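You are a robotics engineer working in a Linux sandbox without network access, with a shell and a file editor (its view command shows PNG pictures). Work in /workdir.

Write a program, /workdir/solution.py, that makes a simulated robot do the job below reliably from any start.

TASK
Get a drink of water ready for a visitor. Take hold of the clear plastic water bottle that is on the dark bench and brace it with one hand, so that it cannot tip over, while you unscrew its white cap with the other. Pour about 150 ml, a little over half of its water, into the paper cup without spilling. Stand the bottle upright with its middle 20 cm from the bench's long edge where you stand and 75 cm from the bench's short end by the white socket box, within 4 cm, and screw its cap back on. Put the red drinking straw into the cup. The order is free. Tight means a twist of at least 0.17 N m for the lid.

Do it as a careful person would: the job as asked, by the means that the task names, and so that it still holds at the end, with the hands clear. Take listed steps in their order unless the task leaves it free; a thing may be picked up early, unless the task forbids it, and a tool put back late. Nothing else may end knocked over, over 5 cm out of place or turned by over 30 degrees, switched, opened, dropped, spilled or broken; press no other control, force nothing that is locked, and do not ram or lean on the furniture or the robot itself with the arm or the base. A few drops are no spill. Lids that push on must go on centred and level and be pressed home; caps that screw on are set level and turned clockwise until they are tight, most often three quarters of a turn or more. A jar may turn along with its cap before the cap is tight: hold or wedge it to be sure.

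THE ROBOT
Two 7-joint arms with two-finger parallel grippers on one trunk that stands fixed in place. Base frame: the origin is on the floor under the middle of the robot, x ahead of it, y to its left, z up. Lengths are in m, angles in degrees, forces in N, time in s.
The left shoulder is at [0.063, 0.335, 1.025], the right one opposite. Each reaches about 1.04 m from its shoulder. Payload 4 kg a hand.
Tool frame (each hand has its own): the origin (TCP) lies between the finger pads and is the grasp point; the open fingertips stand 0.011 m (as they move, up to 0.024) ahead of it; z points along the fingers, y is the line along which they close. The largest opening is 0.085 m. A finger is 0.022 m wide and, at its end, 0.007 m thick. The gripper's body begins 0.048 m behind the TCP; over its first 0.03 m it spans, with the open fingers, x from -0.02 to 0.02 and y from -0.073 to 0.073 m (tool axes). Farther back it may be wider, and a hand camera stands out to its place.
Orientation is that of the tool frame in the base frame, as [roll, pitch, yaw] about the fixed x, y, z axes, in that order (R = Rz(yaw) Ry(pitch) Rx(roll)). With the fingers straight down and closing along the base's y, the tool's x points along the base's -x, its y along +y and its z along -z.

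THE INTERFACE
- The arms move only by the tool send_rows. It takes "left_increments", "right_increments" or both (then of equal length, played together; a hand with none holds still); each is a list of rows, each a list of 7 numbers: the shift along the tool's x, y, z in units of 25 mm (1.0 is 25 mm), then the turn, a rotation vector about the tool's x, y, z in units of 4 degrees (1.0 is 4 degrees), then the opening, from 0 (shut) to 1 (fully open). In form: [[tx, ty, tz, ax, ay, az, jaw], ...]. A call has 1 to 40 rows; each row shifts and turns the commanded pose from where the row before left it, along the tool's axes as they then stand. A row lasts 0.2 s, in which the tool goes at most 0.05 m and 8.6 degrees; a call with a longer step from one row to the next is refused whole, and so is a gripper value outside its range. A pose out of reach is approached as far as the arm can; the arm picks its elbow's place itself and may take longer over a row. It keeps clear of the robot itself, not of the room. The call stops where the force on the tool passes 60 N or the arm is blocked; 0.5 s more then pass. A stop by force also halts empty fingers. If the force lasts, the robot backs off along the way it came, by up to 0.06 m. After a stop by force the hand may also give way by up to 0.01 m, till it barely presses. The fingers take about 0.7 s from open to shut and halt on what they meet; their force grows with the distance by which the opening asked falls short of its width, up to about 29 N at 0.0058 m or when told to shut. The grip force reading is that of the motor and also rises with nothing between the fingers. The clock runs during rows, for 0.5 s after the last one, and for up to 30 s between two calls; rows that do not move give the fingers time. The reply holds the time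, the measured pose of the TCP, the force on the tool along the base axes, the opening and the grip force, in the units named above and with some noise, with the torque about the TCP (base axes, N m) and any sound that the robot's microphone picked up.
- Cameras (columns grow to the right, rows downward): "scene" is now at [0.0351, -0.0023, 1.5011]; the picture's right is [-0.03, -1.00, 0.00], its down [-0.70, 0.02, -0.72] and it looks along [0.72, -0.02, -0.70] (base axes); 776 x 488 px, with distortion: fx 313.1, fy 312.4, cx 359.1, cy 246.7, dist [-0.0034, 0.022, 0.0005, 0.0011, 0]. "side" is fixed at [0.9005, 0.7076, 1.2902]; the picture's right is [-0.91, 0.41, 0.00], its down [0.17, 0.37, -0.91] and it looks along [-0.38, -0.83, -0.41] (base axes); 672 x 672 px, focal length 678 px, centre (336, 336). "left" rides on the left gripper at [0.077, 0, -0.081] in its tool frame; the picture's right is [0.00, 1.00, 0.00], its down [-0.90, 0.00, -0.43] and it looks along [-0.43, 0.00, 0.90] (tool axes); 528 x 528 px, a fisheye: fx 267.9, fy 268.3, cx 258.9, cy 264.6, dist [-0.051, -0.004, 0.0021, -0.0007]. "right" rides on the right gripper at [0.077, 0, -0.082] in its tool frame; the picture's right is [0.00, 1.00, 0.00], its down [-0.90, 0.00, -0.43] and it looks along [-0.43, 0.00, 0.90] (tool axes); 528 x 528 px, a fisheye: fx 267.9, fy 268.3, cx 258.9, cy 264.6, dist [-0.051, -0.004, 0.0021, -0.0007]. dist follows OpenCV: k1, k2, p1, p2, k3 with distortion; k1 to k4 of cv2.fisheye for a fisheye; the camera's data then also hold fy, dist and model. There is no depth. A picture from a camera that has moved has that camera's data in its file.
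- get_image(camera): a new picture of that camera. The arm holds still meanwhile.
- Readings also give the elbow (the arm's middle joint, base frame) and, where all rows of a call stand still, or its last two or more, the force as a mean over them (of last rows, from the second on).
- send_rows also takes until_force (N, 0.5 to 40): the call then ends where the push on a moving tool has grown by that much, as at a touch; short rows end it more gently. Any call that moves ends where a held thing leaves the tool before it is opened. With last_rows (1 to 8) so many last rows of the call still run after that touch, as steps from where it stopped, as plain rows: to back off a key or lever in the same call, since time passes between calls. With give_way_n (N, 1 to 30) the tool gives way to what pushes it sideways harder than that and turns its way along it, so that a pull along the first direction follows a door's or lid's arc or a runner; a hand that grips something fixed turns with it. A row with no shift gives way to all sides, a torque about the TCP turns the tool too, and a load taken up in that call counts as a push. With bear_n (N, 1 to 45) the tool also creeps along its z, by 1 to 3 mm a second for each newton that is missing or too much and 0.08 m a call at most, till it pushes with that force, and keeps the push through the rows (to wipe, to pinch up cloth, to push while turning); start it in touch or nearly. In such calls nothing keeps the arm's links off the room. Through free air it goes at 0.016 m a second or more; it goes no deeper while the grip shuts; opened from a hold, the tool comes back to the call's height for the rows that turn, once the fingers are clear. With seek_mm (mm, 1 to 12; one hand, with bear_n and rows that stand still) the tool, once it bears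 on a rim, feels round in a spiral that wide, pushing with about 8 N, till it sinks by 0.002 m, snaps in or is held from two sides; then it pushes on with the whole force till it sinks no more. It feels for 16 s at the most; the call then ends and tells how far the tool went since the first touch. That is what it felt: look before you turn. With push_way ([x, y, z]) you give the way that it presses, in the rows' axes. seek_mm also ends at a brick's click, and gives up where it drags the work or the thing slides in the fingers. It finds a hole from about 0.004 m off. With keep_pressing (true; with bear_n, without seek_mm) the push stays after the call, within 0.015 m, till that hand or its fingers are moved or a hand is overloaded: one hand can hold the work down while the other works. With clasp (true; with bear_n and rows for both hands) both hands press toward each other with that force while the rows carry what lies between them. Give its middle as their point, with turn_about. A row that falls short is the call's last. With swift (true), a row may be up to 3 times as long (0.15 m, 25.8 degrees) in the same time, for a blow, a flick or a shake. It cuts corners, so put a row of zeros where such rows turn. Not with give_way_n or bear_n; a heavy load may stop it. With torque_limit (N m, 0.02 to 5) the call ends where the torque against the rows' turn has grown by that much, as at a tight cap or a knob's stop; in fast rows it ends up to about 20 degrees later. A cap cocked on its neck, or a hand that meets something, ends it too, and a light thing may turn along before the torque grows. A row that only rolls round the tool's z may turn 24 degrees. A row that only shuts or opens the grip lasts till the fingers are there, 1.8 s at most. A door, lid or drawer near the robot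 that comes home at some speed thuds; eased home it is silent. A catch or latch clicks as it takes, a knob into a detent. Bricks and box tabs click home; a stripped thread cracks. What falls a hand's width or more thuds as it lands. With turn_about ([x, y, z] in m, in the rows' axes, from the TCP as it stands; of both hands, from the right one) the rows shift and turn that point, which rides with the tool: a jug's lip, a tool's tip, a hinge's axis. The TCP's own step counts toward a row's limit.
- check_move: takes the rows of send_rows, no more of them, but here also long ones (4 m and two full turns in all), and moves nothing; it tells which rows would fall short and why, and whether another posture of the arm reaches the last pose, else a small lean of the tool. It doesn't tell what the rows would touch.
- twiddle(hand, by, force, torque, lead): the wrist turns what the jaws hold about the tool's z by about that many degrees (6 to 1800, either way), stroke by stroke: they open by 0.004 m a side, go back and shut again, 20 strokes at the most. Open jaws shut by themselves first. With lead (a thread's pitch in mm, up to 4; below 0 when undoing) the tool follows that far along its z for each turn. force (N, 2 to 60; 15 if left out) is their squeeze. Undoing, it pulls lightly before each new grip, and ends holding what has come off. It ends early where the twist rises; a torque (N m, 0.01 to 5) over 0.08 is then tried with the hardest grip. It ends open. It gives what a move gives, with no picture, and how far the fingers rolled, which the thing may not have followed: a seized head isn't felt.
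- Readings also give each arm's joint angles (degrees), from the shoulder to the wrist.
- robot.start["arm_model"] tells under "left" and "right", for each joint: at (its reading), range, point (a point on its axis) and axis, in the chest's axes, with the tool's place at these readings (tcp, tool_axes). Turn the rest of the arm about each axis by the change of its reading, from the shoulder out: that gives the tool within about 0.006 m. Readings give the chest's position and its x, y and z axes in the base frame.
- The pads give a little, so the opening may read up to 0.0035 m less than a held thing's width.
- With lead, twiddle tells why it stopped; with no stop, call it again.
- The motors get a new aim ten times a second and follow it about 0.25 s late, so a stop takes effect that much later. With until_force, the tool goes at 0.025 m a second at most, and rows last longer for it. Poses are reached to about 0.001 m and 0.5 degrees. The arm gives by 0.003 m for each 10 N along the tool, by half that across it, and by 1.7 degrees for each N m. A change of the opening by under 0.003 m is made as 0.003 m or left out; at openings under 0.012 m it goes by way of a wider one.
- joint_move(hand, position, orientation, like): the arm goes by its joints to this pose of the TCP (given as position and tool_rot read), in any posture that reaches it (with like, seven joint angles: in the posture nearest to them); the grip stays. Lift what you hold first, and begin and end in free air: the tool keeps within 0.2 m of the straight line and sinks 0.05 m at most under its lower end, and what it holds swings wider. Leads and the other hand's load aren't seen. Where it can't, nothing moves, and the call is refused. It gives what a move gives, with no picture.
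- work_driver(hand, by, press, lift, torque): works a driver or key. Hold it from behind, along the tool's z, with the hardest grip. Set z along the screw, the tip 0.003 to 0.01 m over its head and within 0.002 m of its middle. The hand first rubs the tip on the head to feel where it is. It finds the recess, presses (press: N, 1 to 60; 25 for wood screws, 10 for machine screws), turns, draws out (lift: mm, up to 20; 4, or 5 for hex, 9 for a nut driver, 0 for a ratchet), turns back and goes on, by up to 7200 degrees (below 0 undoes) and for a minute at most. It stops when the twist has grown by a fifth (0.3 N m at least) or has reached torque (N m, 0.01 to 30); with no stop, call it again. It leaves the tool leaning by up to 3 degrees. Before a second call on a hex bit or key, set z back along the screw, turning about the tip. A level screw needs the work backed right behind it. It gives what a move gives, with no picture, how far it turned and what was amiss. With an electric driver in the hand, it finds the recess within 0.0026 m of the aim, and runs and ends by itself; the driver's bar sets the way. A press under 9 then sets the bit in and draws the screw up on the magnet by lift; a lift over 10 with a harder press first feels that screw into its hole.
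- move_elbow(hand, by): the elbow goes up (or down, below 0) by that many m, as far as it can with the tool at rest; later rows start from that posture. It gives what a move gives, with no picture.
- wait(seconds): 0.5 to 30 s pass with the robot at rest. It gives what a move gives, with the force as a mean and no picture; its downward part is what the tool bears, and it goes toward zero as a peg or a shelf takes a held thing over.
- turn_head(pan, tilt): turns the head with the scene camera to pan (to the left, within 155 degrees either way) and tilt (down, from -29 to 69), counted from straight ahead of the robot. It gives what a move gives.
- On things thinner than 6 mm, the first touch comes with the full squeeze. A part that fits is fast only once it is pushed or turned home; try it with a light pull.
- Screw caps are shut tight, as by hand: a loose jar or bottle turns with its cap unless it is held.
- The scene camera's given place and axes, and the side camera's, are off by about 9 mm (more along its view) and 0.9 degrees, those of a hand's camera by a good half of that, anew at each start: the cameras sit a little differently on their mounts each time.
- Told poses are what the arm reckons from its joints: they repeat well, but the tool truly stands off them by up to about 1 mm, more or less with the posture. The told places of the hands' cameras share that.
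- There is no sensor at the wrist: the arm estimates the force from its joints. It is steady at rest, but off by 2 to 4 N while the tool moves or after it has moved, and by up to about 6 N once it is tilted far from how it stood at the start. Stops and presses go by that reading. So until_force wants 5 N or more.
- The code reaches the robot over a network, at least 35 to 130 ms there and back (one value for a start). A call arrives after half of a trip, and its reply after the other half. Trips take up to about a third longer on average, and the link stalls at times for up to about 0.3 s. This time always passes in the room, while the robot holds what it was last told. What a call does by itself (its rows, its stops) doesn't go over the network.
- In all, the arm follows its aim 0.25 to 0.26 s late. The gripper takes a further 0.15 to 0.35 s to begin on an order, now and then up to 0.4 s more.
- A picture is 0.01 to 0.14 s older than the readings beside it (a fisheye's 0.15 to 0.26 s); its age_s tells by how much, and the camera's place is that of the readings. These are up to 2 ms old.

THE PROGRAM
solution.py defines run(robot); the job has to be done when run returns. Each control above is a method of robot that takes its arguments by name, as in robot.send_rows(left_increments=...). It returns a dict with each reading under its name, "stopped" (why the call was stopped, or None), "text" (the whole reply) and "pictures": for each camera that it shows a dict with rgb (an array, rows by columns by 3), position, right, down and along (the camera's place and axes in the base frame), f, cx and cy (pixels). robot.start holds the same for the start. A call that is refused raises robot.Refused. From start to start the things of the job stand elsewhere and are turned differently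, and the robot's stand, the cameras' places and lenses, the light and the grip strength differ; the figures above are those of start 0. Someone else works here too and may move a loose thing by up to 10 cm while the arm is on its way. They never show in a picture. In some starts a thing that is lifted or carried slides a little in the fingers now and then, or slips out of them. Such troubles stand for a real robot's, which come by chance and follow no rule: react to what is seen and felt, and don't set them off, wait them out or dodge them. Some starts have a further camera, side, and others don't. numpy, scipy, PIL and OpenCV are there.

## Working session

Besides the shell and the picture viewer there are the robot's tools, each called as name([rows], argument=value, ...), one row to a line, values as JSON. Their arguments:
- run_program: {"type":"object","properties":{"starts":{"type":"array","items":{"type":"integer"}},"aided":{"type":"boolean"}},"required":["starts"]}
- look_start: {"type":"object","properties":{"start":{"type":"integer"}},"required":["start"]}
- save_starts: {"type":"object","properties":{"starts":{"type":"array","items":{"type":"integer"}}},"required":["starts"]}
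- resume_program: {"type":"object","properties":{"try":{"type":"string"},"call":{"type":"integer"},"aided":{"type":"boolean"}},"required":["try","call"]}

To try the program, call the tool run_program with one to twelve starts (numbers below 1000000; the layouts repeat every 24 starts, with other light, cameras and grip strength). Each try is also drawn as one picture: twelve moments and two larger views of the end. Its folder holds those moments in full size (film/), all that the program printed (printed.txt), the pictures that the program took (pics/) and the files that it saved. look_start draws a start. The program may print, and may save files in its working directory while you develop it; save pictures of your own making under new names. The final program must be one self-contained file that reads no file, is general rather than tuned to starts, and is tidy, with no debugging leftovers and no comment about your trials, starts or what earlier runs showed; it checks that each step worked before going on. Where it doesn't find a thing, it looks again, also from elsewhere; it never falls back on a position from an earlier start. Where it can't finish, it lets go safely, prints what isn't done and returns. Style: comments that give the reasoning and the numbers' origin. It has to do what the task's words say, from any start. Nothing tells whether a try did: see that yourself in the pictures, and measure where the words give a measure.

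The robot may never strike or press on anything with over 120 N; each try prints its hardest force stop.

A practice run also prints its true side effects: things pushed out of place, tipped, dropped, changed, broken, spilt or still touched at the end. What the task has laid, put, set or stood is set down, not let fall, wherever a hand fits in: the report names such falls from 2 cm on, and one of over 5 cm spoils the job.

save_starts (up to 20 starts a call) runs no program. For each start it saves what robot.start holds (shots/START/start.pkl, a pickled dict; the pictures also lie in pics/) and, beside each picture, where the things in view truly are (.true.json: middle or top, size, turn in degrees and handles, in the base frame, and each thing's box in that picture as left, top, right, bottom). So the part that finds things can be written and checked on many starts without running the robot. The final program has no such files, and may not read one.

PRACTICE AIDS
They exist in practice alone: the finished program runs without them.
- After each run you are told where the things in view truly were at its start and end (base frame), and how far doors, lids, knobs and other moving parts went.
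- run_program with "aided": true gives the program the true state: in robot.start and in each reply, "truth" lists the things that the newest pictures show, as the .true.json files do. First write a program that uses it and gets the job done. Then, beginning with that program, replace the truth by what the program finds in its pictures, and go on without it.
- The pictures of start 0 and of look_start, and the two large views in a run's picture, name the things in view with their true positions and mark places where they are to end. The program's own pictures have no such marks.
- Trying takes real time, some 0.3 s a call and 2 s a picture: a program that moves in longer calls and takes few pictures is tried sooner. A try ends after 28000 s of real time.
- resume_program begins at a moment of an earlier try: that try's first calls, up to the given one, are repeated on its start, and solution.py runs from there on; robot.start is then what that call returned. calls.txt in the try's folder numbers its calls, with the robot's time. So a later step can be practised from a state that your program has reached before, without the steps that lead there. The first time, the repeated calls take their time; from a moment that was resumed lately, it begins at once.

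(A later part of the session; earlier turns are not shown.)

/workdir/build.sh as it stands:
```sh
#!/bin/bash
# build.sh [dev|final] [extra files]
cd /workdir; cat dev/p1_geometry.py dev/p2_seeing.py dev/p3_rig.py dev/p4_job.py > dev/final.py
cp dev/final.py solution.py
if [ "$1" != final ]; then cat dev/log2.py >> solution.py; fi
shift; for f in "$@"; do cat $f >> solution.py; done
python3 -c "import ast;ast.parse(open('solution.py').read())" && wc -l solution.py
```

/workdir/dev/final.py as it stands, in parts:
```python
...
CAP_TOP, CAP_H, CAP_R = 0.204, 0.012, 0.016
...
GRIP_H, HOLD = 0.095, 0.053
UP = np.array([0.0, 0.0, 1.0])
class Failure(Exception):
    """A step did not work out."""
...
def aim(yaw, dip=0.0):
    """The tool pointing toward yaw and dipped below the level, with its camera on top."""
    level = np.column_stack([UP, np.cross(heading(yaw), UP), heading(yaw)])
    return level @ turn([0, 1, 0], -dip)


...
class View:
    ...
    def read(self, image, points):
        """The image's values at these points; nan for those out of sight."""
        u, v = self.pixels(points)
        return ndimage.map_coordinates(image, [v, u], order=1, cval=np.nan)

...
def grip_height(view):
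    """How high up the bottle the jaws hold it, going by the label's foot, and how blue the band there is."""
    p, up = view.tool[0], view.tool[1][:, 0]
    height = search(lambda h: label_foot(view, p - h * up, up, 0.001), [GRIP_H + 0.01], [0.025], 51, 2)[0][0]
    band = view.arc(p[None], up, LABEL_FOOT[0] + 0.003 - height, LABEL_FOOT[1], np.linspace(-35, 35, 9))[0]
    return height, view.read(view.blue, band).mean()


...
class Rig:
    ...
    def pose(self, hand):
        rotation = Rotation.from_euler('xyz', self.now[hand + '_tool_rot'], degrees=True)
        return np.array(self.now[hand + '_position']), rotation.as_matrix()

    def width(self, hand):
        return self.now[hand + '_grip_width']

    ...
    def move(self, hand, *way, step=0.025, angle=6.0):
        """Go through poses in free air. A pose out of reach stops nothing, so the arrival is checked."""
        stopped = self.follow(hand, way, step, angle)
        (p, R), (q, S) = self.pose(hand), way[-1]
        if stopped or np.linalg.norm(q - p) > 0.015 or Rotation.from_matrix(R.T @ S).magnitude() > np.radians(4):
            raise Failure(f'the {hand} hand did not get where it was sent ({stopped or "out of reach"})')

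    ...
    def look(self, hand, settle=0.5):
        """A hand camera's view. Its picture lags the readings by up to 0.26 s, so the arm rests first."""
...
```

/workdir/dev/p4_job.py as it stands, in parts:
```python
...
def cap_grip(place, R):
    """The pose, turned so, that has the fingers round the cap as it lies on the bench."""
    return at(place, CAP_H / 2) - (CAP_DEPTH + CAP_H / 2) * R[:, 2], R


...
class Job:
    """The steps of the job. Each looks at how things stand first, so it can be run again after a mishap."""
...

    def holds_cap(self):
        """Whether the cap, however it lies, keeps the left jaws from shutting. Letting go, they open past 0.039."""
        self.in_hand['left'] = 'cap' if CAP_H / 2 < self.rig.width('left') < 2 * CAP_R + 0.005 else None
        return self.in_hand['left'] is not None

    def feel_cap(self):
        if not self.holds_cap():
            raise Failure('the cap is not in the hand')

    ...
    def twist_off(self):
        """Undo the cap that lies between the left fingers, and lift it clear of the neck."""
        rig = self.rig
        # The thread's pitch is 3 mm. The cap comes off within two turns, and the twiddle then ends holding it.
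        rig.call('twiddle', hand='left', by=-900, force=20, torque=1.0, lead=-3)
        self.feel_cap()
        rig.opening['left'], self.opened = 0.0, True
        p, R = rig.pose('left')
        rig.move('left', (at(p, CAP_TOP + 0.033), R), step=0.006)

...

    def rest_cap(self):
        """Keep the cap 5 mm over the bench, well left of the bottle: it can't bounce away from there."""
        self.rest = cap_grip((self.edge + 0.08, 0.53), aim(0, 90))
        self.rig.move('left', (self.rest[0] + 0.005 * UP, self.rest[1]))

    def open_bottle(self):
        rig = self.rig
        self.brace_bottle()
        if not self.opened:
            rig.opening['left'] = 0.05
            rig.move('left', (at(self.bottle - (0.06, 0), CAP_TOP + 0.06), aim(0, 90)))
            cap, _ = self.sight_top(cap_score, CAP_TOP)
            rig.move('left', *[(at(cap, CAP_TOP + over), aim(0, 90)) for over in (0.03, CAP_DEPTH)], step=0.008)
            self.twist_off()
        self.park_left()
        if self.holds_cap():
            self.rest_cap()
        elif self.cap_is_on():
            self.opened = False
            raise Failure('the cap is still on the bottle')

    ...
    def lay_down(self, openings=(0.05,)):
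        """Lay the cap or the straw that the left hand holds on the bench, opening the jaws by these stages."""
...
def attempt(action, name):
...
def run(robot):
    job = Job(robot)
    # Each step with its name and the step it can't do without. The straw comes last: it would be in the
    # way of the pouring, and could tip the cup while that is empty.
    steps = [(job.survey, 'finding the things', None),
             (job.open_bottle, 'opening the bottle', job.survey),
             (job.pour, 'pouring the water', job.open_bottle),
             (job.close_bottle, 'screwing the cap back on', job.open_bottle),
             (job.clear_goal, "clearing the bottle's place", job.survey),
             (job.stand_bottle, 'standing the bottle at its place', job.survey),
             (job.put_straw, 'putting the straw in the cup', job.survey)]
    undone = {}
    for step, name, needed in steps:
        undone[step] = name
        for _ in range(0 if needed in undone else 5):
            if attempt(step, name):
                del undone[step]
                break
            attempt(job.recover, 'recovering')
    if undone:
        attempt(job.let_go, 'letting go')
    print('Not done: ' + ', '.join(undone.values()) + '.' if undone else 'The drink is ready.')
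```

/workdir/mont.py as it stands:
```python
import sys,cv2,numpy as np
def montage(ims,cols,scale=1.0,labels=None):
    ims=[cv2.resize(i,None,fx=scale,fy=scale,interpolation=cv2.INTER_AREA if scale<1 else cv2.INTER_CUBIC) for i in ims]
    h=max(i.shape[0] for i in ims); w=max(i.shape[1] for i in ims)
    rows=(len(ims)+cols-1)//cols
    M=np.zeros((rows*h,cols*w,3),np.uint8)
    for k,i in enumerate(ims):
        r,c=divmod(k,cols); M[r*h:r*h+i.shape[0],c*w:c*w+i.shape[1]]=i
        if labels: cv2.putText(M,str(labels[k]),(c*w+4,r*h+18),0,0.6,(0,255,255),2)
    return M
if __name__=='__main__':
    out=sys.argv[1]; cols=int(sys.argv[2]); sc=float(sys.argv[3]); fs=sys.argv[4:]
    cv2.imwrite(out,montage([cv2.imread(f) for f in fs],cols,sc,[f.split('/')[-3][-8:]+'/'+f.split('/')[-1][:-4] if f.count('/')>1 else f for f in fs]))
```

```bash
cd /workdir; python3 - <<'EOF'
p='dev/p4_job.py'; s=open(p).read()
old=s[s.index('    def holds_cap(self):'):s.index('    def feel_cap(self):')]
new='''    def holds_cap(self):
        """Whether the cap, however it lies between them, keeps the left jaws from shutting."""
        self.in_hand['left'] = 'cap' if self.rig.opening['left'] == 0 and self.rig.width('left') > CAP_H / 2 else None
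        return self.in_hand['left'] is not None

'''
s=s.replace(old,new)
old='''        self.feel_cap()
        rig.opening['left'], self.opened = 0.0, True
        p, R = rig.pose('left')
'''
new='''        if rig.width('left') > 2 * CAP_R + 0.004:
            raise Failure('the cap has not come off')
        rig.opening['left'], self.opened, self.rest = 0.0, True, self.cap_place()
        self.feel_cap()
        p, R = rig.pose('left')
'''
assert old in s; s=s.replace(old,new)
old=s[s.index('    def rest_cap(self):'):s.index('    def open_bottle(self):')]
new='''    def cap_place(self):
        """The pose that has the cap on the bench, well left of the bottle."""
        return cap_grip((self.edge + 0.08, 0.53), aim(0, 90))

    def rest_cap(self):
        """Keep the cap 5 mm over the bench: should it slip, it can't bounce away from there."""
        p, R = self.rest = self.cap_place()
        self.rig.move('left', (p + 0.005 * UP, R))

'''
s=s.replace(old,new)
s=s.replace("range(0 if needed in undone else 5)","range(0 if needed in undone else 6)")
open(p,'w').write(s)
EOF
cat > dev/x_flip.py <<'EOF'

CALS={'left':[[-0.0025,-0.0038,0.0119],[0.9798,0.9989,1.0221]],'right':[[0.0021,0.0029,-0.0066],[0.9867,0.9939,1.02]]}
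def _run(robot):
    global upside_down
    job=Job(robot); rig=job.rig
    job.edge,job.end=0.6115,-0.59; job.cup=np.array([0.693,-0.074]); job.straw=np.array([[0.71,0.25,0.7935],[0.71,0.025,0.7935]])
    rig.cameras={h:[np.array(c) for c in CALS[h]] for h in CALS}
    rig.opening['right']=HOLD; job.in_hand['right']='bottle'; job.bottle=rig.pose('right')[0][:2]; job.standing=True
    job.grip_reading=grip_height(rig.look('right'))
    rig.opening['left']=0.0; job.in_hand['left']='cap'; job.opened=True
    job.rest=cap_grip((0.703,0.556),aim(0,90)); job.lay_down()
    real=upside_down; once=[True]
    def fake(view,cap):
        r=real(view,cap); print('upside down',r,cap)
        return once.pop() if once else r
    upside_down=fake
    for k in range(5):
        if attempt(job.close_bottle,'closing'): break
        attempt(job.recover,'recovering')
    rig.look('left')
EOF
./build.sh dev dev/x_flip.py
```

```text
1420 solution.py
```

resume_program(try="055_start104", call=121, aided=true)

```text
start 104: the program ran to its end; ended at 465 s after 151 calls; force stops 0; side effects: water is still touched; picture: runs/072_start104/film.png
truly, at the start (base frame, m): water bottle middle [0.637, 0.039, 0.89], turned 71.0 degrees; paper cup middle [0.693, -0.074, 0.846], turned 175.0 degrees; demo bench top [0.99, 0.09, 0.79], turned -90.0 degrees; drinking straw middle [0.71, 0.137, 0.793], turned 0.0 degrees; lid middle [0.637, 0.039, 0.988], turned 71.0 degrees
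truly, at the end (base frame, m): water bottle middle [0.687, 0.362, 0.891], turned 132.0 degrees; paper cup middle [0.693, -0.074, 0.846], turned 175.0 degrees; demo bench top [0.99, 0.09, 0.79], turned -90.0 degrees; drinking straw middle [0.71, 0.137, 0.793], turned 0.0 degrees; lid middle [0.687, 0.361, 0.989], turned -29.0 degrees; flag desk stand middle [0.93, 0.3, 0.806], turned -90.0 degrees; flag desk stand middle [0.925, 0.21, 0.806], turned -90.0 degrees; folded cleaning cloth middle [0.95, 0.52, 0.8], turned -90.0 degrees; nut middle [1.045, 0.278, 0.798], turned 0.0 degrees; pin block middle [0.93, 0.08, 0.803], turned -90.0 degrees; bolt middle [1.065, 0.315, 0.803], turned 0.0 degrees; parts bin middle [1.065, 0.3, 0.822], turned -90.0 degrees; washer middle [1.09, 0.278, 0.795], turned 0.0 degrees
truly, parts that move: kitchen scale tare button slides from 0 (shut) to 2 (open) mm: -0 at the start, -0 to -0 on the way, -0 at the end; button slides from 0 (shut) to 2 (open) mm: -0 at the start, -0 to -0 on the way, -0 at the end
upside down False [0.6994 0.5541]
upside down True [0.6819 0.5741]
upside down False [0.6786 0.5878]
```

```bash
cd /workdir; D=$(ls -d runs/* | tail -1); grep -E 'turn_cap_over|lay_down' $D/log.txt | sed -E 's/ F \[[^]]*\]//' | cut -c1-170
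```

```text
  3 208.1 send_ l lay_down [0.7031, 0.5568, 0.8363] q [-19, 63, 0, 40, 0, 77, 20] w 0.0313 42.5 
  4 210.9 send_ l lay_down [0.7026, 0.556, 0.8137] q [-19, 64, 1, 41, 0, 74, 20] w 0.0313 42.8 stopped in row 10 (left hand): the force on the tool changed by as much as 
  5 212.2 send_ l lay_down [0.7026, 0.5559, 0.8137] q [-19, 64, 1, 41, 0, 74, 20] w 0.05 0.0 
 35 261.3 send_ l turn_cap_over [0.6869, 0.5485, 0.9505] q [-24, 34, -7, 115, -6, -29, 8] w 0.0315 42.5 
 36 262.1 send_ l turn_cap_over [0.6671, 0.5409, 0.9496] q [-24, 33, -7, 119, -6, -32, 7] w 0.0315 42.7 
 37 264.3 send_ l turn_cap_over [0.6675, 0.5632, 0.9496] q [-64, 48, -41, 114, 32, -30, 12] w 0.0315 43.2 
 38 266.1 move_ l turn_cap_over [0.6675, 0.5629, 0.9496] q [-46, 40, -14, 115, 46, -42, -14] w 0.0315 42.3 
 39 267.7 send_ l turn_cap_over [0.6665, 0.5865, 0.95] q [-59, 51, -17, 98, 85, -55, -30] w 0.0315 43.1 
 40 269.2 send_ l turn_cap_over [0.667, 0.5851, 0.9502] q [-58, 51, -16, 99, 84, -55, -8] w 0.0315 42.7 
 41 271.3 send_ l turn_cap_over [0.6666, 0.5863, 0.9501] q [-57, 51, -15, 99, 84, -56, 14] w 0.0315 42.3 
 42 272.7 send_ l turn_cap_over [0.6672, 0.5842, 0.9493] q [-57, 51, -14, 99, 84, -57, 37] w 0.0315 42.7 
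 43 274.1 send_ l turn_cap_over [0.6671, 0.5855, 0.9505] q [-56, 50, -13, 99, 83, -57, 60] w 0.0315 42.6 
 44 275.4 send_ l turn_cap_over [0.6672, 0.5853, 0.9503] q [-55, 50, -11, 98, 84, -58, 81] w 0.0315 42.6 
 45 276.8 send_ l turn_cap_over [0.6665, 0.5846, 0.95] q [-54, 50, -10, 99, 82, -59, 105] w 0.0315 42.2 
 46 278.2 send_ l turn_cap_over [0.667, 0.586, 0.9497] q [-53, 50, -9, 99, 82, -60, 126] w 0.0315 42.6 
 47 279.6 send_ l turn_cap_over [0.6671, 0.5851, 0.9502] q [-53, 50, -8, 99, 81, -61, 149] w 0.0315 43.1 
 48 281.4 send_ l lay_down [0.6681, 0.5856, 0.825] q [-53, 66, -8, 96, 77, -63, 163] w 0.0315 43.0 
 49 283.8 send_ l lay_down [0.6679, 0.5851, 0.8067] q [-53, 68, -8, 94, 77, -63, 165] w 0.0315 42.9 stopped in row 9 (left hand): the force on the tool changed by as much
 50 285.1 send_ l lay_down [0.6679, 0.5851, 0.8068] q [-53, 68, -8, 94, 77, -63, 164] w 0.0504 0.1 
 67 315.5 send_ l turn_cap_over [0.6692, 0.5681, 0.9503] q [-28, 34, -8, 117, -7, -30, 9] w 0.0313 43.1 
 68 316.3 send_ l turn_cap_over [0.6671, 0.5672, 0.9496] q [-28, 33, -8, 117, -7, -31, 9] w 0.0313 42.8 
 69 317.8 send_ l turn_cap_over [0.6673, 0.5761, 0.9498] q [-66, 48, -42, 114, 32, -29, 12] w 0.0313 42.9 
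 70 319.8 move_ l turn_cap_over [0.6672, 0.5759, 0.9499] q [-46, 40, -12, 114, 47, -42, -16] w 0.0309 42.6 
 71 321.1 send_ l turn_cap_over [0.666, 0.5855, 0.9506] q [-58, 51, -16, 99, 84, -56, -30] w 0.0309 42.1 
 72 322.5 send_ l turn_cap_over [0.6679, 0.5852, 0.9491] q [-57, 51, -14, 98, 84, -56, -8] w 0.0309 43.1 
 73 323.9 send_ l turn_cap_over [0.6667, 0.5855, 0.9497] q [-56, 51, -13, 98, 84, -57, 14] w 0.0309 43.6 
 74 325.3 send_ l turn_cap_over [0.6676, 0.5846, 0.9507] q [-56, 50, -12, 99, 83, -58, 37] w 0.0309 42.9 
 75 326.6 send_ l turn_cap_over [0.6665, 0.5855, 0.9503] q [-55, 50, -11, 99, 83, -58, 59] w 0.0309 42.7 
 76 328.0 send_ l turn_cap_over [0.6666, 0.5851, 0.9499] q [-54, 50, -10, 98, 83, -60, 81] w 0.0309 42.8 
 77 329.6 send_ l turn_cap_over [0.6674, 0.5857, 0.9499] q [-53, 50, -8, 99, 81, -60, 104] w 0.0309 42.4 
 78 331.0 send_ l turn_cap_over [0.6667, 0.5852, 0.9502] q [-52, 50, -7, 99, 82, -61, 126] w 0.0309 42.6 
 79 332.4 send_ l turn_cap_over [0.6669, 0.5852, 0.9501] q [-51, 50, -6, 99, 80, -62, 148] w 0.0309 43.0 
 80 334.1 send_ l lay_down [0.6674, 0.5856, 0.825] q [-51, 66, -5, 95, 76, -65, 162] w 0.0309 42.9 
 81 336.5 send_ l lay_down [0.6675, 0.5859, 0.8077] q [-51, 68, -5, 94, 76, -65, 164] w 0.0309 42.6 stopped in row 9 (left hand): the force on the tool changed by as much
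 82 337.7 send_ l lay_down [0.6674, 0.5859, 0.8076] q [-51, 68, -5, 94, 76, -65, 164] w 0.05 0.3 
```

```bash
cd /workdir; ./build.sh final; awk 'length>120' solution.py; python3 -m pyflakes solution.py 2>&1 | head; diff dev/final_055.py solution.py | grep -c '^[<>]'; cp solution.py dev/final_073.py; grep -n -i -E 'truth|debug|pickle|open\(' solution.py
```

```text
1352 solution.py
python3.13: No module named pyflakes
57
```

run_program(starts=[112,113,114,115,116,117,118,119,120,121,122,123])

```text
start 112: the program ran to its end; ended at 376 s after 206 calls; force stops 0; side effects: none; picture: runs/073_start112/film.png
truly, at the start (base frame, m): water bottle middle [0.901, 0.166, 0.89], turned -179.0 degrees; paper cup middle [0.755, -0.332, 0.846], turned -84.0 degrees; demo bench top [1.04, 0.14, 0.79], turned -90.0 degrees; drinking straw middle [0.76, 0.187, 0.793], turned 0.0 degrees
truly, at the end (base frame, m): water bottle middle [0.858, 0.207, 0.89], turned 178.0 degrees; paper cup middle [0.755, -0.332, 0.846], turned -84.0 degrees; demo bench top [1.04, 0.14, 0.79], turned -90.0 degrees; drinking straw middle [0.729, -0.314, 0.892], turned -119.0 degrees; lid middle [0.858, 0.207, 0.989], turned 89.0 degrees
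truly, parts that move: kitchen scale tare button slides from 0 (shut) to 2 (open) mm: -0 at the start, -0 to -0 on the way, -0 at the end; button slides from 0 (shut) to 2 (open) mm: -0 at the start, -0 to -0 on the way, -0 at the end
The drink is ready.

start 113: the program ran to its end; ended at 384 s after 229 calls; force stops 0; side effects: none; picture: runs/073_start113/film.png
truly, at the start (base frame, m): water bottle middle [0.868, -0.051, 0.89], turned -135.0 degrees; paper cup middle [0.7, -0.416, 0.846], turned -16.0 degrees; demo bench top [1.04, 0.04, 0.79], turned -90.0 degrees; drinking straw middle [0.76, 0.087, 0.793], turned 0.0 degrees
truly, at the end (base frame, m): water bottle middle [0.857, 0.106, 0.89], turned -133.0 degrees; paper cup middle [0.7, -0.416, 0.846], turned -16.0 degrees; demo bench top [1.04, 0.04, 0.79], turned -90.0 degrees; drinking straw middle [0.676, -0.395, 0.892], turned -139.0 degrees
truly, parts that move: button slides from 0 (shut) to 2 (open) mm: -0 at the start, -0 to -0 on the way, -0 at the end; turntable plate turns from 0 (shut) to 360 (open) degrees: 0 at the start, 0 to 0 on the way, 0 at the end; kitchen scale tare button slides from 0 (shut) to 2 (open) mm: -0 at the start, -0 to -0 on the way, -0 at the end
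The drink is ready.

start 114: the program ran to its end; ended at 391 s after 228 calls; force stops 0; side effects: none; picture: runs/073_start114/film.png
truly, at the start (base frame, m): water bottle middle [0.836, -0.102, 0.89], turned 141.0 degrees; paper cup middle [0.652, -0.322, 0.846], turned -152.0 degrees; demo bench top [0.99, 0.14, 0.79], turned -90.0 degrees; drinking straw middle [0.71, 0.187, 0.793], turned 0.0 degrees
truly, at the end (base frame, m): water bottle middle [0.812, 0.201, 0.89], turned 170.0 degrees; paper cup middle [0.652, -0.322, 0.846], turned -152.0 degrees; demo bench top [0.99, 0.14, 0.79], turned -90.0 degrees; drinking straw middle [0.637, -0.295, 0.892], turned -146.0 degrees; lid middle [0.812, 0.201, 0.988], turned 74.0 degrees
truly, parts that move: button slides from 0 (shut) to 2 (open) mm: -0 at the start, -0 to -0 on the way, -0 at the end; turntable plate turns from 0 (shut) to 360 (open) degrees: 0 at the start, 0 to 0 on the way, 0 at the end; kitchen scale tare button slides from 0 (shut) to 2 (open) mm: -0 at the start, -0 to -0 on the way, -0 at the end
While pouring the water: the bottle has slid in the fingers.
The drink is ready.

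start 115: the program ran to its end; ended at 793 s after 543 calls; force stops 0; side effects: water tipped; water broken; picture: runs/073_start115/film.png
truly, at the start (base frame, m): water bottle middle [0.908, -0.166, 0.89], turned -97.0 degrees; paper cup middle [0.641, -0.305, 0.846], turned 176.0 degrees; demo bench top [0.99, 0.09, 0.79], turned -90.0 degrees; drinking straw middle [0.71, 0.137, 0.793], turned 0.0 degrees
truly, at the end (base frame, m): water bottle middle [0.786, -0.024, 0.818], turned 4.0 degrees; paper cup middle [0.641, -0.305, 0.846], turned 176.0 degrees; demo bench top [0.99, 0.09, 0.79], turned -90.0 degrees; drinking straw middle [0.825, 0.03, 0.793], turned -151.0 degrees; lid middle [0.777, 0.074, 0.817], turned 5.0 degrees; locating pin middle [0.948, 0.089, 0.845], turned -90.0 degrees; locating pin middle [0.948, 0.071, 0.845], turned -90.0 degrees; locating pin middle [0.948, 0.107, 0.845], turned -90.0 degrees; locating pin middle [0.948, 0.053, 0.845], turned -90.0 degrees; pin block middle [0.93, 0.08, 0.803], turned -90.0 degrees; flag desk stand middle [0.925, 0.21, 0.806], turned -90.0 degrees; hex key middle [0.921, -0.03, 0.792], turned -11.0 degrees
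truly, parts that move: button slides from 0 (shut) to 2 (open) mm: -0 at the start, -0 to -0 on the way, -0 at the end; turntable plate turns from 0 (shut) to 360 (open) degrees: 0 at the start, 0 to 0 on the way, 0 at the end; kitchen scale tare button slides from 0 (shut) to 2 (open) mm: -0 at the start, -0 to -0 on the way, -0 at the end
ool; the commanded pose is now the measured one).
While recovering: the right hand did not get where it was sent (stopped in row 1 (right hand): the held thing left the tool; the commanded pose is now the measured one).
While pouring the water: the bottle is not in the hand.
While screwing the cap back on: the cap did not go on properly (the grip shut on nothing).
While recovering: the left hand did not get where it was sent (stopped in row 3 (right hand): the held thing left the tool; the commanded pose is now the measured one).
While screwing the cap back on: the left hand did not get where it was sent (stopped in row 1 (right hand): the held thing left the tool; the commanded pose is now the measured one).
While recovering: the left hand did not get where it was sent (stopped in row 2 (right hand): the held thing left the tool; the commanded pose is now the measured one).
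While screwing the cap back on: the left hand did not get where it was sent (stopped in row 1 (right hand): the held thing left the tool; the commanded pose is now the measured one).
While recovering: the bottle is not between the fingers.
While screwing the cap back on: the right hand did not get where it was sent (stopped in row 9 (right hand): the arm was blocked (hand on something outside); the commanded pose is now the measured one).
While screwing the cap back on: the bottle is never where it was last seen.
While screwing the cap back on: the bottle is never where it was last seen.
While standing the bottle at its place: the bottle is never where it was last seen.
While standing the bottle at its place: the bottle is never where it was last seen.
While standing the bottle at its place: the bottle is never where it was last seen.
While standing the bottle at its place: the bottle is never where it was last seen.
While standing the bottle at its place: the bottle is never where it was last seen.
While standing the bottle at its place: the bottle is never where it was last seen.
While putting the straw in the cup: the straw is not where it was.
While putting the straw in the cup: the straw and the cup can't both be seen.
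While putting the straw in the cup: the straw is not where it was.
While putting the straw in the cup: the straw is not where it was.
While putting the straw in the cup: the straw is not where it was.
While putting the straw in the cup: the straw is not where it was.
Not done: screwing the cap back on, standing the bottle at its place, putting the straw in the cup.

start 116: the program ran to its end; ended at 359 s after 208 calls; force stops 0; side effects: straw broken; picture: runs/073_start116/film.png
truly, at the start (base frame, m): water bottle middle [0.955, -0.125, 0.89], turned 151.0 degrees; paper cup middle [0.774, -0.247, 0.846], turned 120.0 degrees; demo bench top [1.04, 0.09, 0.79], turned -90.0 degrees; drinking straw middle [0.76, 0.137, 0.793], turned 0.0 degrees
truly, at the end (base frame, m): water bottle middle [0.854, 0.149, 0.89], turned -167.0 degrees; paper cup middle [0.774, -0.247, 0.846], turned 120.0 degrees; demo bench top [1.04, 0.09, 0.79], turned -90.0 degrees; drinking straw middle [0.748, -0.228, 0.89], turned -118.0 degrees; small checkered flag middle [0.984, -0.527, 0.937], turned 90.0 degrees; lid middle [0.854, 0.149, 0.988], turned 101.0 degrees
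truly, parts that move: button slides from 0 (shut) to 2 (open) mm: -0 at the start, -0 to -0 on the way, -0 at the end; kitchen scale tare button slides from 0 (shut) to 2 (open) mm: -0 at the start, -0 to -0 on the way, -0 at the end; turntable plate turns from 0 (shut) to 360 (open) degrees: 0 at the start, 0 to 0 on the way, 0 at the end
The drink is ready.

start 117: the program ran to its end; ended at 422 s after 239 calls; force stops 0; side effects: none; picture: runs/073_start117/film.png
truly, at the start (base frame, m): water bottle middle [0.839, -0.158, 0.89], turned -88.0 degrees; paper cup middle [0.895, -0.306, 0.846], turned -103.0 degrees; demo bench top [1.04, 0.04, 0.79], turned -90.0 degrees; drinking straw middle [0.76, 0.087, 0.793], turned 0.0 degrees
truly, at the end (base frame, m): water bottle middle [0.86, 0.102, 0.89], turned -81.0 degrees; paper cup middle [0.895, -0.306, 0.846], turned -103.0 degrees; demo bench top [1.04, 0.04, 0.79], turned -90.0 degrees; drinking straw middle [0.871, -0.286, 0.892], turned -172.0 degrees; small checkered flag middle [0.984, -0.577, 0.937], turned 90.0 degrees; flag cloth middle [1.026, -0.558, 0.968], its own corners [[0.985, -0.573, 0.949], [1.06, -0.535, 0.889], [1.067, -0.623, 0.94], [0.988, -0.57, 1.05]], 37% lying open; sponge middle [0.96, -0.42, 0.806]; flag desk stand middle [0.98, -0.58, 0.806], turned -90.0 degrees
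truly, parts that move: button slides from 0 (shut) to 2 (open) mm: -0 at the start, -0 to -0 on the way, -0 at the end; kitchen scale tare button slides from 0 (shut) to 2 (open) mm: -0 at the start, -0 to -0 on the way, -0 at the end; turntable plate turns from 0 (shut) to 360 (open) degrees: 0 at the start, 0 to 0 on the way, 0 at the end
While opening the bottle: the bottle has slid in the fingers.
While opening the bottle: the bottle has slid in the fingers.
The drink is ready.

start 118: the program ran to its end; ended at 372 s after 205 calls; force stops 0; side effects: none; picture: runs/073_start118/film.png
truly, at the start (base frame, m): water bottle middle [0.721, -0.06, 0.89], turned -89.0 degrees; paper cup middle [0.861, -0.228, 0.846], turned -76.0 degrees; demo bench top [1.04, 0.09, 0.79], turned -90.0 degrees; drinking straw middle [0.76, 0.137, 0.793], turned 0.0 degrees; lid middle [0.721, -0.06, 0.988], turned -89.0 degrees
truly, at the end (base frame, m): water bottle middle [0.86, 0.154, 0.89], turned -73.0 degrees; paper cup middle [0.861, -0.228, 0.846], turned -76.0 degrees; demo bench top [1.04, 0.09, 0.79], turned -90.0 degrees; drinking straw middle [0.869, -0.259, 0.892], turned -125.0 degrees; small checkered flag middle [0.984, -0.527, 0.937], turned 90.0 degrees; flag cloth middle [1.026, -0.508, 0.968], its own corners [[0.985, -0.523, 0.949], [1.06, -0.485, 0.889], [1.067, -0.573, 0.94], [0.988, -0.52, 1.05]], 37% lying open; sponge middle [0.96, -0.37, 0.806]; lid middle [0.86, 0.154, 0.989], turned -163.0 degrees; flag desk stand middle [0.98, -0.53, 0.806], turned -90.0 degrees
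truly, parts that move: button slides from 0 (shut) to 2 (open) mm: -0 at the start, -0 to -0 on the way, -0 at the end; kitchen scale tare button slides from 0 (shut) to 2 (open) mm: -0 at the start, -0 to -0 on the way, -0 at the end; turntable plate turns from 0 (shut) to 360 (open) degrees: 0 at the start, 0 to 0 on the way, 0 at the end
The drink is ready.

start 119: the program ran to its end; ended at 377 s after 207 calls; force stops 0; side effects: none; picture: runs/073_start119/film.png
truly, at the start (base frame, m): water bottle middle [0.738, -0.051, 0.89], turned 114.0 degrees; paper cup middle [0.859, -0.204, 0.846], turned 26.0 degrees; demo bench top [1.04, 0.09, 0.79], turned -90.0 degrees; drinking straw middle [0.76, 0.137, 0.793], turned 0.0 degrees; lid middle [0.738, -0.051, 0.988], turned 114.0 degrees
truly, at the end (base frame, m): water bottle middle [0.855, 0.148, 0.89], turned 133.0 degrees; paper cup middle [0.859, -0.204, 0.846], turned 26.0 degrees; demo bench top [1.04, 0.09, 0.79], turned -90.0 degrees; drinking straw middle [0.851, -0.235, 0.892], turned -126.0 degrees; small checkered flag middle [0.984, -0.527, 0.937], turned 90.0 degrees; flag cloth middle [1.026, -0.509, 0.968], its own corners [[0.985, -0.523, 0.949], [1.059, -0.485, 0.889], [1.066, -0.573, 0.94], [0.988, -0.52, 1.05]], 37% lying open; sponge middle [0.96, -0.37, 0.806]; lid middle [0.855, 0.148, 0.988], turned 45.0 degrees; flag desk stand middle [0.98, -0.53, 0.806], turned -90.0 degrees
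truly, parts that move: button slides from 0 (shut) to 2 (open) mm: -0 at the start, -0 to -0 on the way, -0 at the end; kitchen scale tare button slides from 0 (shut) to 2 (open) mm: -0 at the start, -0 to -0 on the way, -0 at the end; turntable plate turns from 0 (shut) to 360 (open) degrees: 0 at the start, 0 to 0 on the way, 0 at the end
The drink is ready.

start 120: the program ran to its end; ended at 363 s after 205 calls; force stops 0; side effects: none; picture: runs/073_start120/film.png
truly, at the start (base frame, m): water bottle middle [0.845, -0.024, 0.89], turned -137.0 degrees; paper cup middle [0.771, -0.191, 0.846], turned -167.0 degrees; demo bench top [1.04, 0.09, 0.79], turned -90.0 degrees; drinking straw middle [0.76, 0.137, 0.793], turned 0.0 degrees
truly, at the end (base frame, m): water bottle middle [0.855, 0.15, 0.89], turned -106.0 degrees; paper cup middle [0.771, -0.191, 0.846], turned -167.0 degrees; demo bench top [1.04, 0.09, 0.79], turned -90.0 degrees; drinking straw middle [0.802, -0.194, 0.892], turned -122.0 degrees; lid middle [0.855, 0.15, 0.988], turned 154.0 degrees; small checkered flag middle [0.984, -0.527, 0.937], turned 90.0 degrees
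truly, parts that move: button slides from 0 (shut) to 2 (open) mm: -0 at the start, -0 to -0 on the way, -0 at the end; turntable plate turns from 0 (shut) to 360 (open) degrees: 0 at the start, 0 to 0 on the way, 0 at the end; kitchen scale tare button slides from 0 (shut) to 2 (open) mm: -0 at the start, -0 to -0 on the way, -0 at the end
The drink is ready.

start 121: the program ran to its end; ended at 392 s after 228 calls; force stops 0; side effects: none; picture: runs/073_start121/film.png
truly, at the start (base frame, m): water bottle middle [0.827, -0.113, 0.89], turned 122.0 degrees; paper cup middle [0.784, -0.327, 0.846], turned 17.0 degrees; demo bench top [1.04, 0.04, 0.79], turned -90.0 degrees; drinking straw middle [0.76, 0.087, 0.793], turned 0.0 degrees
truly, at the end (base frame, m): water bottle middle [0.858, 0.097, 0.89], turned 131.0 degrees; paper cup middle [0.784, -0.327, 0.846], turned 17.0 degrees; demo bench top [1.04, 0.04, 0.79], turned -90.0 degrees; drinking straw middle [0.814, -0.317, 0.892], turned -135.0 degrees; small checkered flag middle [0.984, -0.577, 0.937], turned 90.0 degrees
truly, parts that move: turntable plate turns from 0 (shut) to 360 (open) degrees: 0 at the start, 0 to 0 on the way, 0 at the end; button slides from 0 (shut) to 2 (open) mm: -0 at the start, -0 to -0 on the way, -0 at the end; kitchen scale tare button slides from 0 (shut) to 2 (open) mm: -0 at the start, -0 to -0 on the way, -0 at the end
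While pouring the water: the bottle has slid in the fingers.
The drink is ready.

start 122: the program ran to its end; ended at 375 s after 205 calls; force stops 0; side effects: none; picture: runs/073_start122/film.png
truly, at the start (base frame, m): water bottle middle [0.816, -0.132, 0.89], turned 70.0 degrees; paper cup middle [0.798, -0.246, 0.846], turned 114.0 degrees; demo bench top [0.99, 0.09, 0.79], turned -90.0 degrees; drinking straw middle [0.71, 0.137, 0.793], turned 0.0 degrees
truly, at the end (base frame, m): water bottle middle [0.809, 0.15, 0.89], turned 136.0 degrees; paper cup middle [0.798, -0.246, 0.846], turned 114.0 degrees; demo bench top [0.99, 0.09, 0.79], turned -90.0 degrees; drinking straw middle [0.772, -0.228, 0.892], turned -119.0 degrees; small checkered flag middle [0.934, -0.527, 0.937], turned 90.0 degrees; flag cloth middle [0.976, -0.508, 0.968], its own corners [[0.935, -0.523, 0.949], [1.009, -0.485, 0.889], [1.016, -0.573, 0.94], [0.938, -0.52, 1.05]], 37% lying open; lid middle [0.809, 0.15, 0.988], turned 45.0 degrees; sponge middle [0.91, -0.37, 0.806]
truly, parts that move: button slides from 0 (shut) to 2 (open) mm: -0 at the start, -0 to -0 on the way, -0 at the end; kitchen scale tare button slides from 0 (shut) to 2 (open) mm: -0 at the start, -0 to -0 on the way, -0 at the end; turntable plate turns from 0 (shut) to 360 (open) degrees: 0 at the start, 0 to 0 on the way, 0 at the end
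The drink is ready.

start 123: the program ran to its end; ended at 370 s after 211 calls; force stops 0; side effects: none; picture: runs/073_start123/film.png
truly, at the start (base frame, m): water bottle middle [0.876, -0.09, 0.89], turned 39.0 degrees; paper cup middle [0.727, -0.3, 0.846], turned -119.0 degrees; demo bench top [1.04, 0.14, 0.79], turned -90.0 degrees; drinking straw middle [0.76, 0.187, 0.793], turned 0.0 degrees
truly, at the end (base frame, m): water bottle middle [0.856, 0.205, 0.89], turned 49.0 degrees; paper cup middle [0.727, -0.3, 0.846], turned -119.0 degrees; demo bench top [1.04, 0.14, 0.79], turned -90.0 degrees; drinking straw middle [0.758, -0.295, 0.892], turned -120.0 degrees; lid middle [0.856, 0.205, 0.989], turned -41.0 degrees
truly, parts that move: button slides from 0 (shut) to 2 (open) mm: -0 at the start, -0 to -0 on the way, -0 at the end; turntable plate turns from 0 (shut) to 360 (open) degrees: 0 at the start, 0 to 0 on the way, 0 at the end; kitchen scale tare button slides from 0 (shut) to 2 (open) mm: -0 at the start, -0 to -0 on the way, -0 at the end
The drink is ready.
```

```bash
cd /workdir; head -8 runs/073_start115/printed.txt | cut -c1-250; sed -n 1,130p runs/073_start115/calls.txt | awk '{printf "%s:%s:%s ", $1,$2,substr($4,1,4)}'; echo; ls runs/073_start115/pics | grep png | head -50 | tr '\n' ' '; cat dev/troubles.py | head -30
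```

```text
While pouring the water: the right hand did not get where it was sent (stopped in row 4 (right hand): the held thing left the tool; the commanded pose is now the measured one).
While recovering: the right hand did not get where it was sent (stopped in row 1 (right hand): the held thing left the tool; the commanded pose is now the measured one).
While pouring the water: the bottle is not in the hand.
While screwing the cap back on: the cap did not go on properly (the grip shut on nothing).
While recovering: the left hand did not get where it was sent (stopped in row 3 (right hand): the held thing left the tool; the commanded pose is now the measured one).
While screwing the cap back on: the left hand did not get where it was sent (stopped in row 1 (right hand): the held thing left the tool; the commanded pose is now the measured one).
While recovering: the left hand did not get where it was sent (stopped in row 2 (right hand): the held thing left the tool; the commanded pose is now the measured one).
While screwing the cap back on: the left hand did not get where it was sent (stopped in row 1 (right hand): the held thing left the tool; the commanded pose is now the measured one).
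1:6.6:join 2:15.3:join 3:16.4:wait 4:16.4:get_ 5:17.8:wait 6:17.9:get_ 7:26.0:join 8:27.1:wait 9:27.1:get_ 10:28.9:send 11:30.0:wait 12:30.1:get_ 13:31.8:send 14:32.8:wait 15:32.9:get_ 16:35.0:send 17:36.0:wait 18:36.1:get_ 19:36.9:send 20:38.8:send 21:39.8:wait 22:39.9:get_ 23:41.2:send 24:42.6:send 25:43.7:wait 26:43.7:get_ 27:45.8:send 28:46.9:wait 29:47.0:get_ 30:49.0:send 31:50.0:wait 32:50.1:get_ 33:52.0:send 34:53.1:wait 35:53.2:get_ 36:55.9:send 37:57.0:wait 38:57.0:get_ 39:60.4:send 40:63.1:send 41:64.2:wait 42:64.2:get_ 43:65.0:send 44:66.9:send 45:68.0:wait 46:68.0:get_ 47:70.2:send 48:73.1:send 49:74.2:wait 50:74.2:get_ 51:79.4:send 52:80.5:wait 53:80.5:get_ 54:83.5:send 55:84.9:send 56:111.1:twid 57:112.3:send 58:113.1:send 59:115.8:send 60:118.6:send 61:121.1:send 62:123.6:send 63:126.1:send 64:127.6:send 65:130.3:send 66:131.3:wait 67:131.4:get_ 68:132.5:wait 69:133.5:wait 70:134.6:wait 71:135.7:wait 72:137.0:send 73:139.0:send 74:141.1:send 75:144.2:send 76:148.6:join 77:153.4:join 78:154.5:wait 79:154.6:get_ 80:155.6:wait 81:155.7:get_ 82:162.1:join 83:163.1:wait 84:163.2:get_ 85:164.9:send 86:166.0:wait 87:166.0:get_ 88:167.7:send 89:168.8:wait 90:168.8:get_ 91:171.1:send 92:172.2:wait 93:172.2:get_ 94:173.0:send 95:174.6:send 96:175.6:wait 97:175.7:get_ 98:177.1:send 99:179.0:send 100:180.1:wait 101:180.1:get_ 102:181.9:send 103:183.0:wait 104:183.0:get_ 105:185.0:send 106:186.1:wait 107:186.1:get_ 108:187.2:wait 109:187.3:get_ 110:188.1:send 111:189.7:send 112:190.8:wait 113:190.8:get_ 114:191.9:wait 115:191.9:get_ 116:194.0:send 117:202.2:send 118:203.2:wait 119:203.3:get_ 120:204.7:send 121:207.3:wait 122:207.3:get_ 123:208.7:send 124:211.3:wait 125:211.3:get_ 126:212.7:send 127:215.2:wait 128:215.3:get_ 129:216.5:send 130:219.0:wait 
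000_left.png 000_right.png 000_scene.png 000_side.png 006_left.png 008_right.png 012_right.png 015_right.png 019_right.png 022_right.png 027_right.png 032_right.png 035_right.png 039_right.png 042_right.png 046_right.png 051_right.png 055_right.png 060_left.png 064_left.png 082_right.png 097_left.png 099_right.png 103_right.png 106_right.png 109_right.png 113_right.png 117_right.png 121_right.png 125_right.png 128_right.png 130_right.png 135_right.png 137_right.png 142_right.png 145_right.png 148_right.png 152_right.png 155_right.png 158_right.png 162_right.png 165_right.png 168_right.png 171_right.png 176_right.png 182_right.png 185_right.png 188_right.png 191_right.png 196_right.png import sys; sys.path.insert(0,'/workdir/dev')
from ds import *
from scipy.spatial.transform import Rotation
import itertools
def pose(now,h): return np.array(now[h+'_position']),Rotation.from_euler('xyz',now[h+'_tool_rot'],degrees=True).as_matrix()
A=load(sys.argv[1])
for run,S in itertools.groupby(A,key=lambda s:s['run']):
    S=list(S); last={}; out=[]
    for s in S:
        for name,hand,lo,hi in (('water bottle','right',0.04,0.068),('lid','left',0.02,0.036),('drinking straw','left',0.001,0.0075),('paper cup',None,0,0)):
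            if name not in s['fresh']: continue
            c=np.array(s['truth'][name]['centre']); held=hand and lo<s['now'][hand+'_grip_width']<hi
            if name=='lid' and (not held or 'straw' in s['tag']): last.pop(name,None); continue
            if held: p,R=pose(s['now'],hand); c=R.T@(c-p)
            if name in last and last[name][0]==held and np.linalg.norm(c-last[name][1])>0.005:
                out.append('%s %s #%d %s d=%s tilt %s'%(name[-6:],'SLID' if held else 'MOVED',s['i'],s['tag'],np.round((c-last[name][1])*1000).astype(int),s['truth'][name]['tilt']))
            last[name]=(held,c)
    L=open('/workdir/runs/'+run+'/log.txt').read() if glob.glob('/workdir/runs/'+run+'/log.txt') else ''
    for l in L.split('\n'):
        if 'heard' in l or 'out of reach' in l: out.append(l[:22].strip()+' '+l[l.find(' w ')+15:][:90])
    print(run,'; '.join(out))
```

View /workdir/runs/073_start115/film.png

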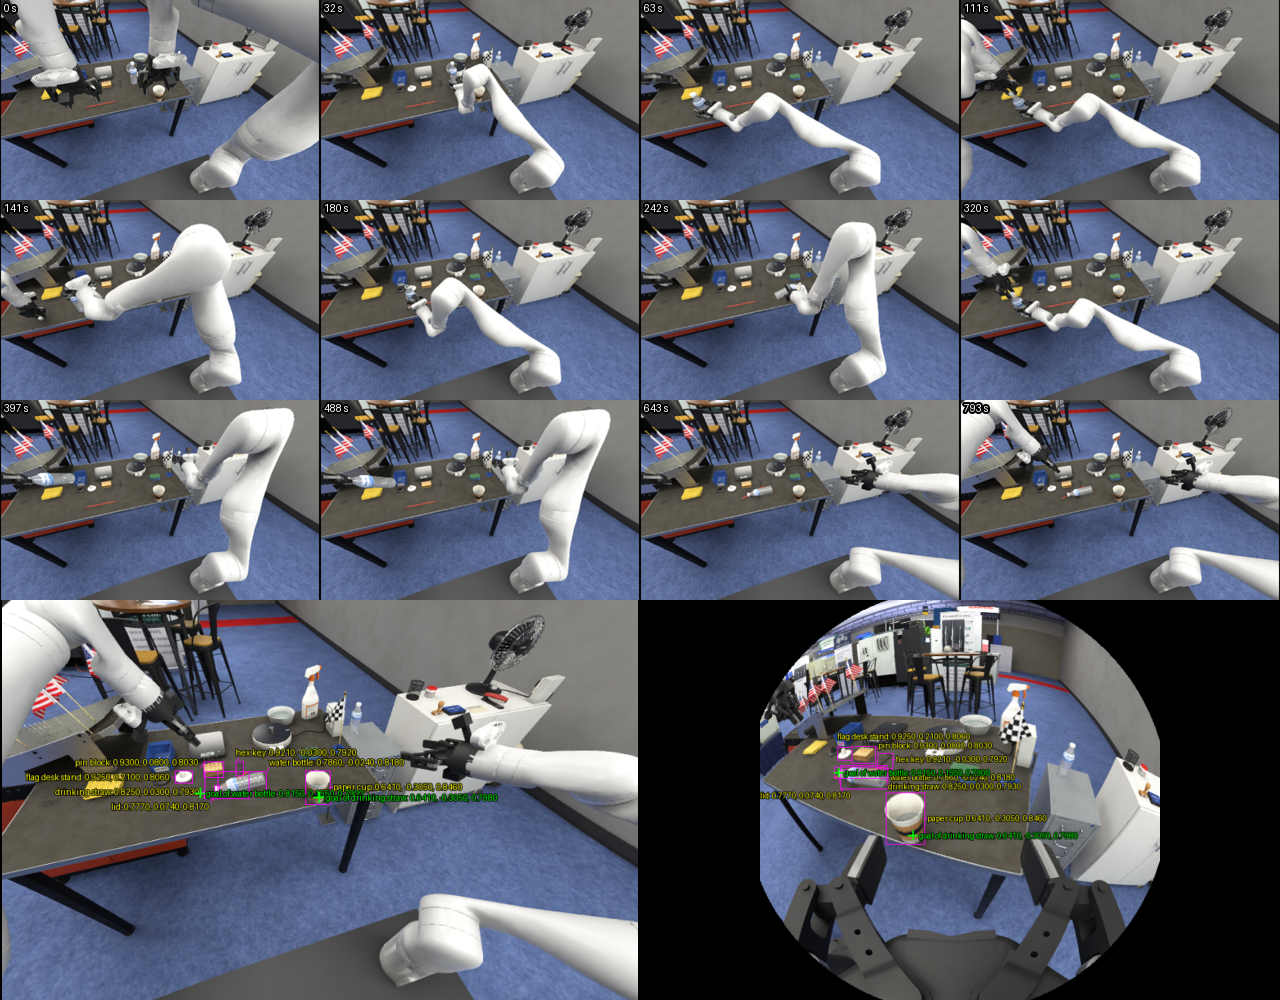

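```bash
cd /workdir; cat > solution.py <<'EOF'
def run(robot):
    s=robot.start
    print(s['t'],s['stopped'],[(k[6:],s[k]) for k in s if k.startswith('right') and 'joint' not in k and 'elbow' not in k])
    r=robot.get_image(camera='right')
    print([(t['centre'],t['tilt'],t['size']) for t in r['truth'] if t['name']=='water bottle'])
EOF
P=runs/073_start115/pics; python3 mont.py v/m.png 4 0.6 $P/055_right.png $P/060_left.png $P/082_right.png $P/113_right.png $P/117_right.png $P/121_right.png $P/125_right.png $P/128_right.png
```

```text
(no output)
```

resume_program(try="073_start115", call=61, aided=true)

```text
start 115: the program ran to its end; ended at 121 s after 1 calls; force stops 0; side effects: water is still touched; water/cap is still touched; picture: runs/074_start115/film.png
truly, at the start (base frame, m): water bottle middle [0.908, -0.166, 0.89], turned -97.0 degrees; paper cup middle [0.641, -0.305, 0.846], turned 176.0 degrees; demo bench top [0.99, 0.09, 0.79], turned -90.0 degrees; drinking straw middle [0.71, 0.137, 0.793], turned 0.0 degrees
truly, at the end (base frame, m): water bottle middle [0.68, 0.363, 0.891], turned -56.0 degrees; paper cup middle [0.641, -0.305, 0.846], turned 176.0 degrees; demo bench top [0.99, 0.09, 0.79], turned -90.0 degrees; drinking straw middle [0.71, 0.137, 0.793], turned 0.0 degrees; lid middle [0.688, 0.53, 0.801], turned 124.0 degrees; folded cleaning cloth middle [0.95, 0.52, 0.8], turned -90.0 degrees; flag desk stand middle [0.93, 0.3, 0.806], turned -90.0 degrees; flag desk stand middle [0.925, 0.21, 0.806], turned -90.0 degrees; locating pin middle [0.948, 0.107, 0.845], turned -90.0 degrees; pin block middle [0.93, 0.08, 0.803], turned -90.0 degrees; locating pin middle [0.948, 0.089, 0.845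], turned -90.0 degrees; bolt middle [1.065, 0.315, 0.803], turned 0.0 degrees; locating pin middle [0.948, 0.071, 0.845], turned -90.0 degrees; parts bin middle [1.065, 0.3, 0.822], turned -90.0 degrees; locating pin middle [0.948, 0.053, 0.845], turned -90.0 degrees; washer middle [1.09, 0.278, 0.795], turned 0.0 degrees
truly, parts that move: button slides from 0 (shut) to 2 (open) mm: -0 at the start, -0 to -0 on the way, -0 at the end; turntable plate turns from 0 (shut) to 360 (open) degrees: 0 at the start, 0 to 0 on the way, 0 at the end; kitchen scale tare button slides from 0 (shut) to 2 (open) mm: -0 at the start, -0 to -0 on the way, -0 at the end
121.1 None [('position', [0.6794, 0.3624, 0.8816]), ('tool_rot', [29.8, -90.0, -161.8]), ('contact_force', [-0.7, 0.3, 2.5]), ('ft_torque', [-0.15, 0.07, 0.1]), ('grip_width', 0.0551), ('grasp_force', 13.6)]
[([0.68, 0.363, 0.891], 0, [0.064, 0.064, 0.201])]
```

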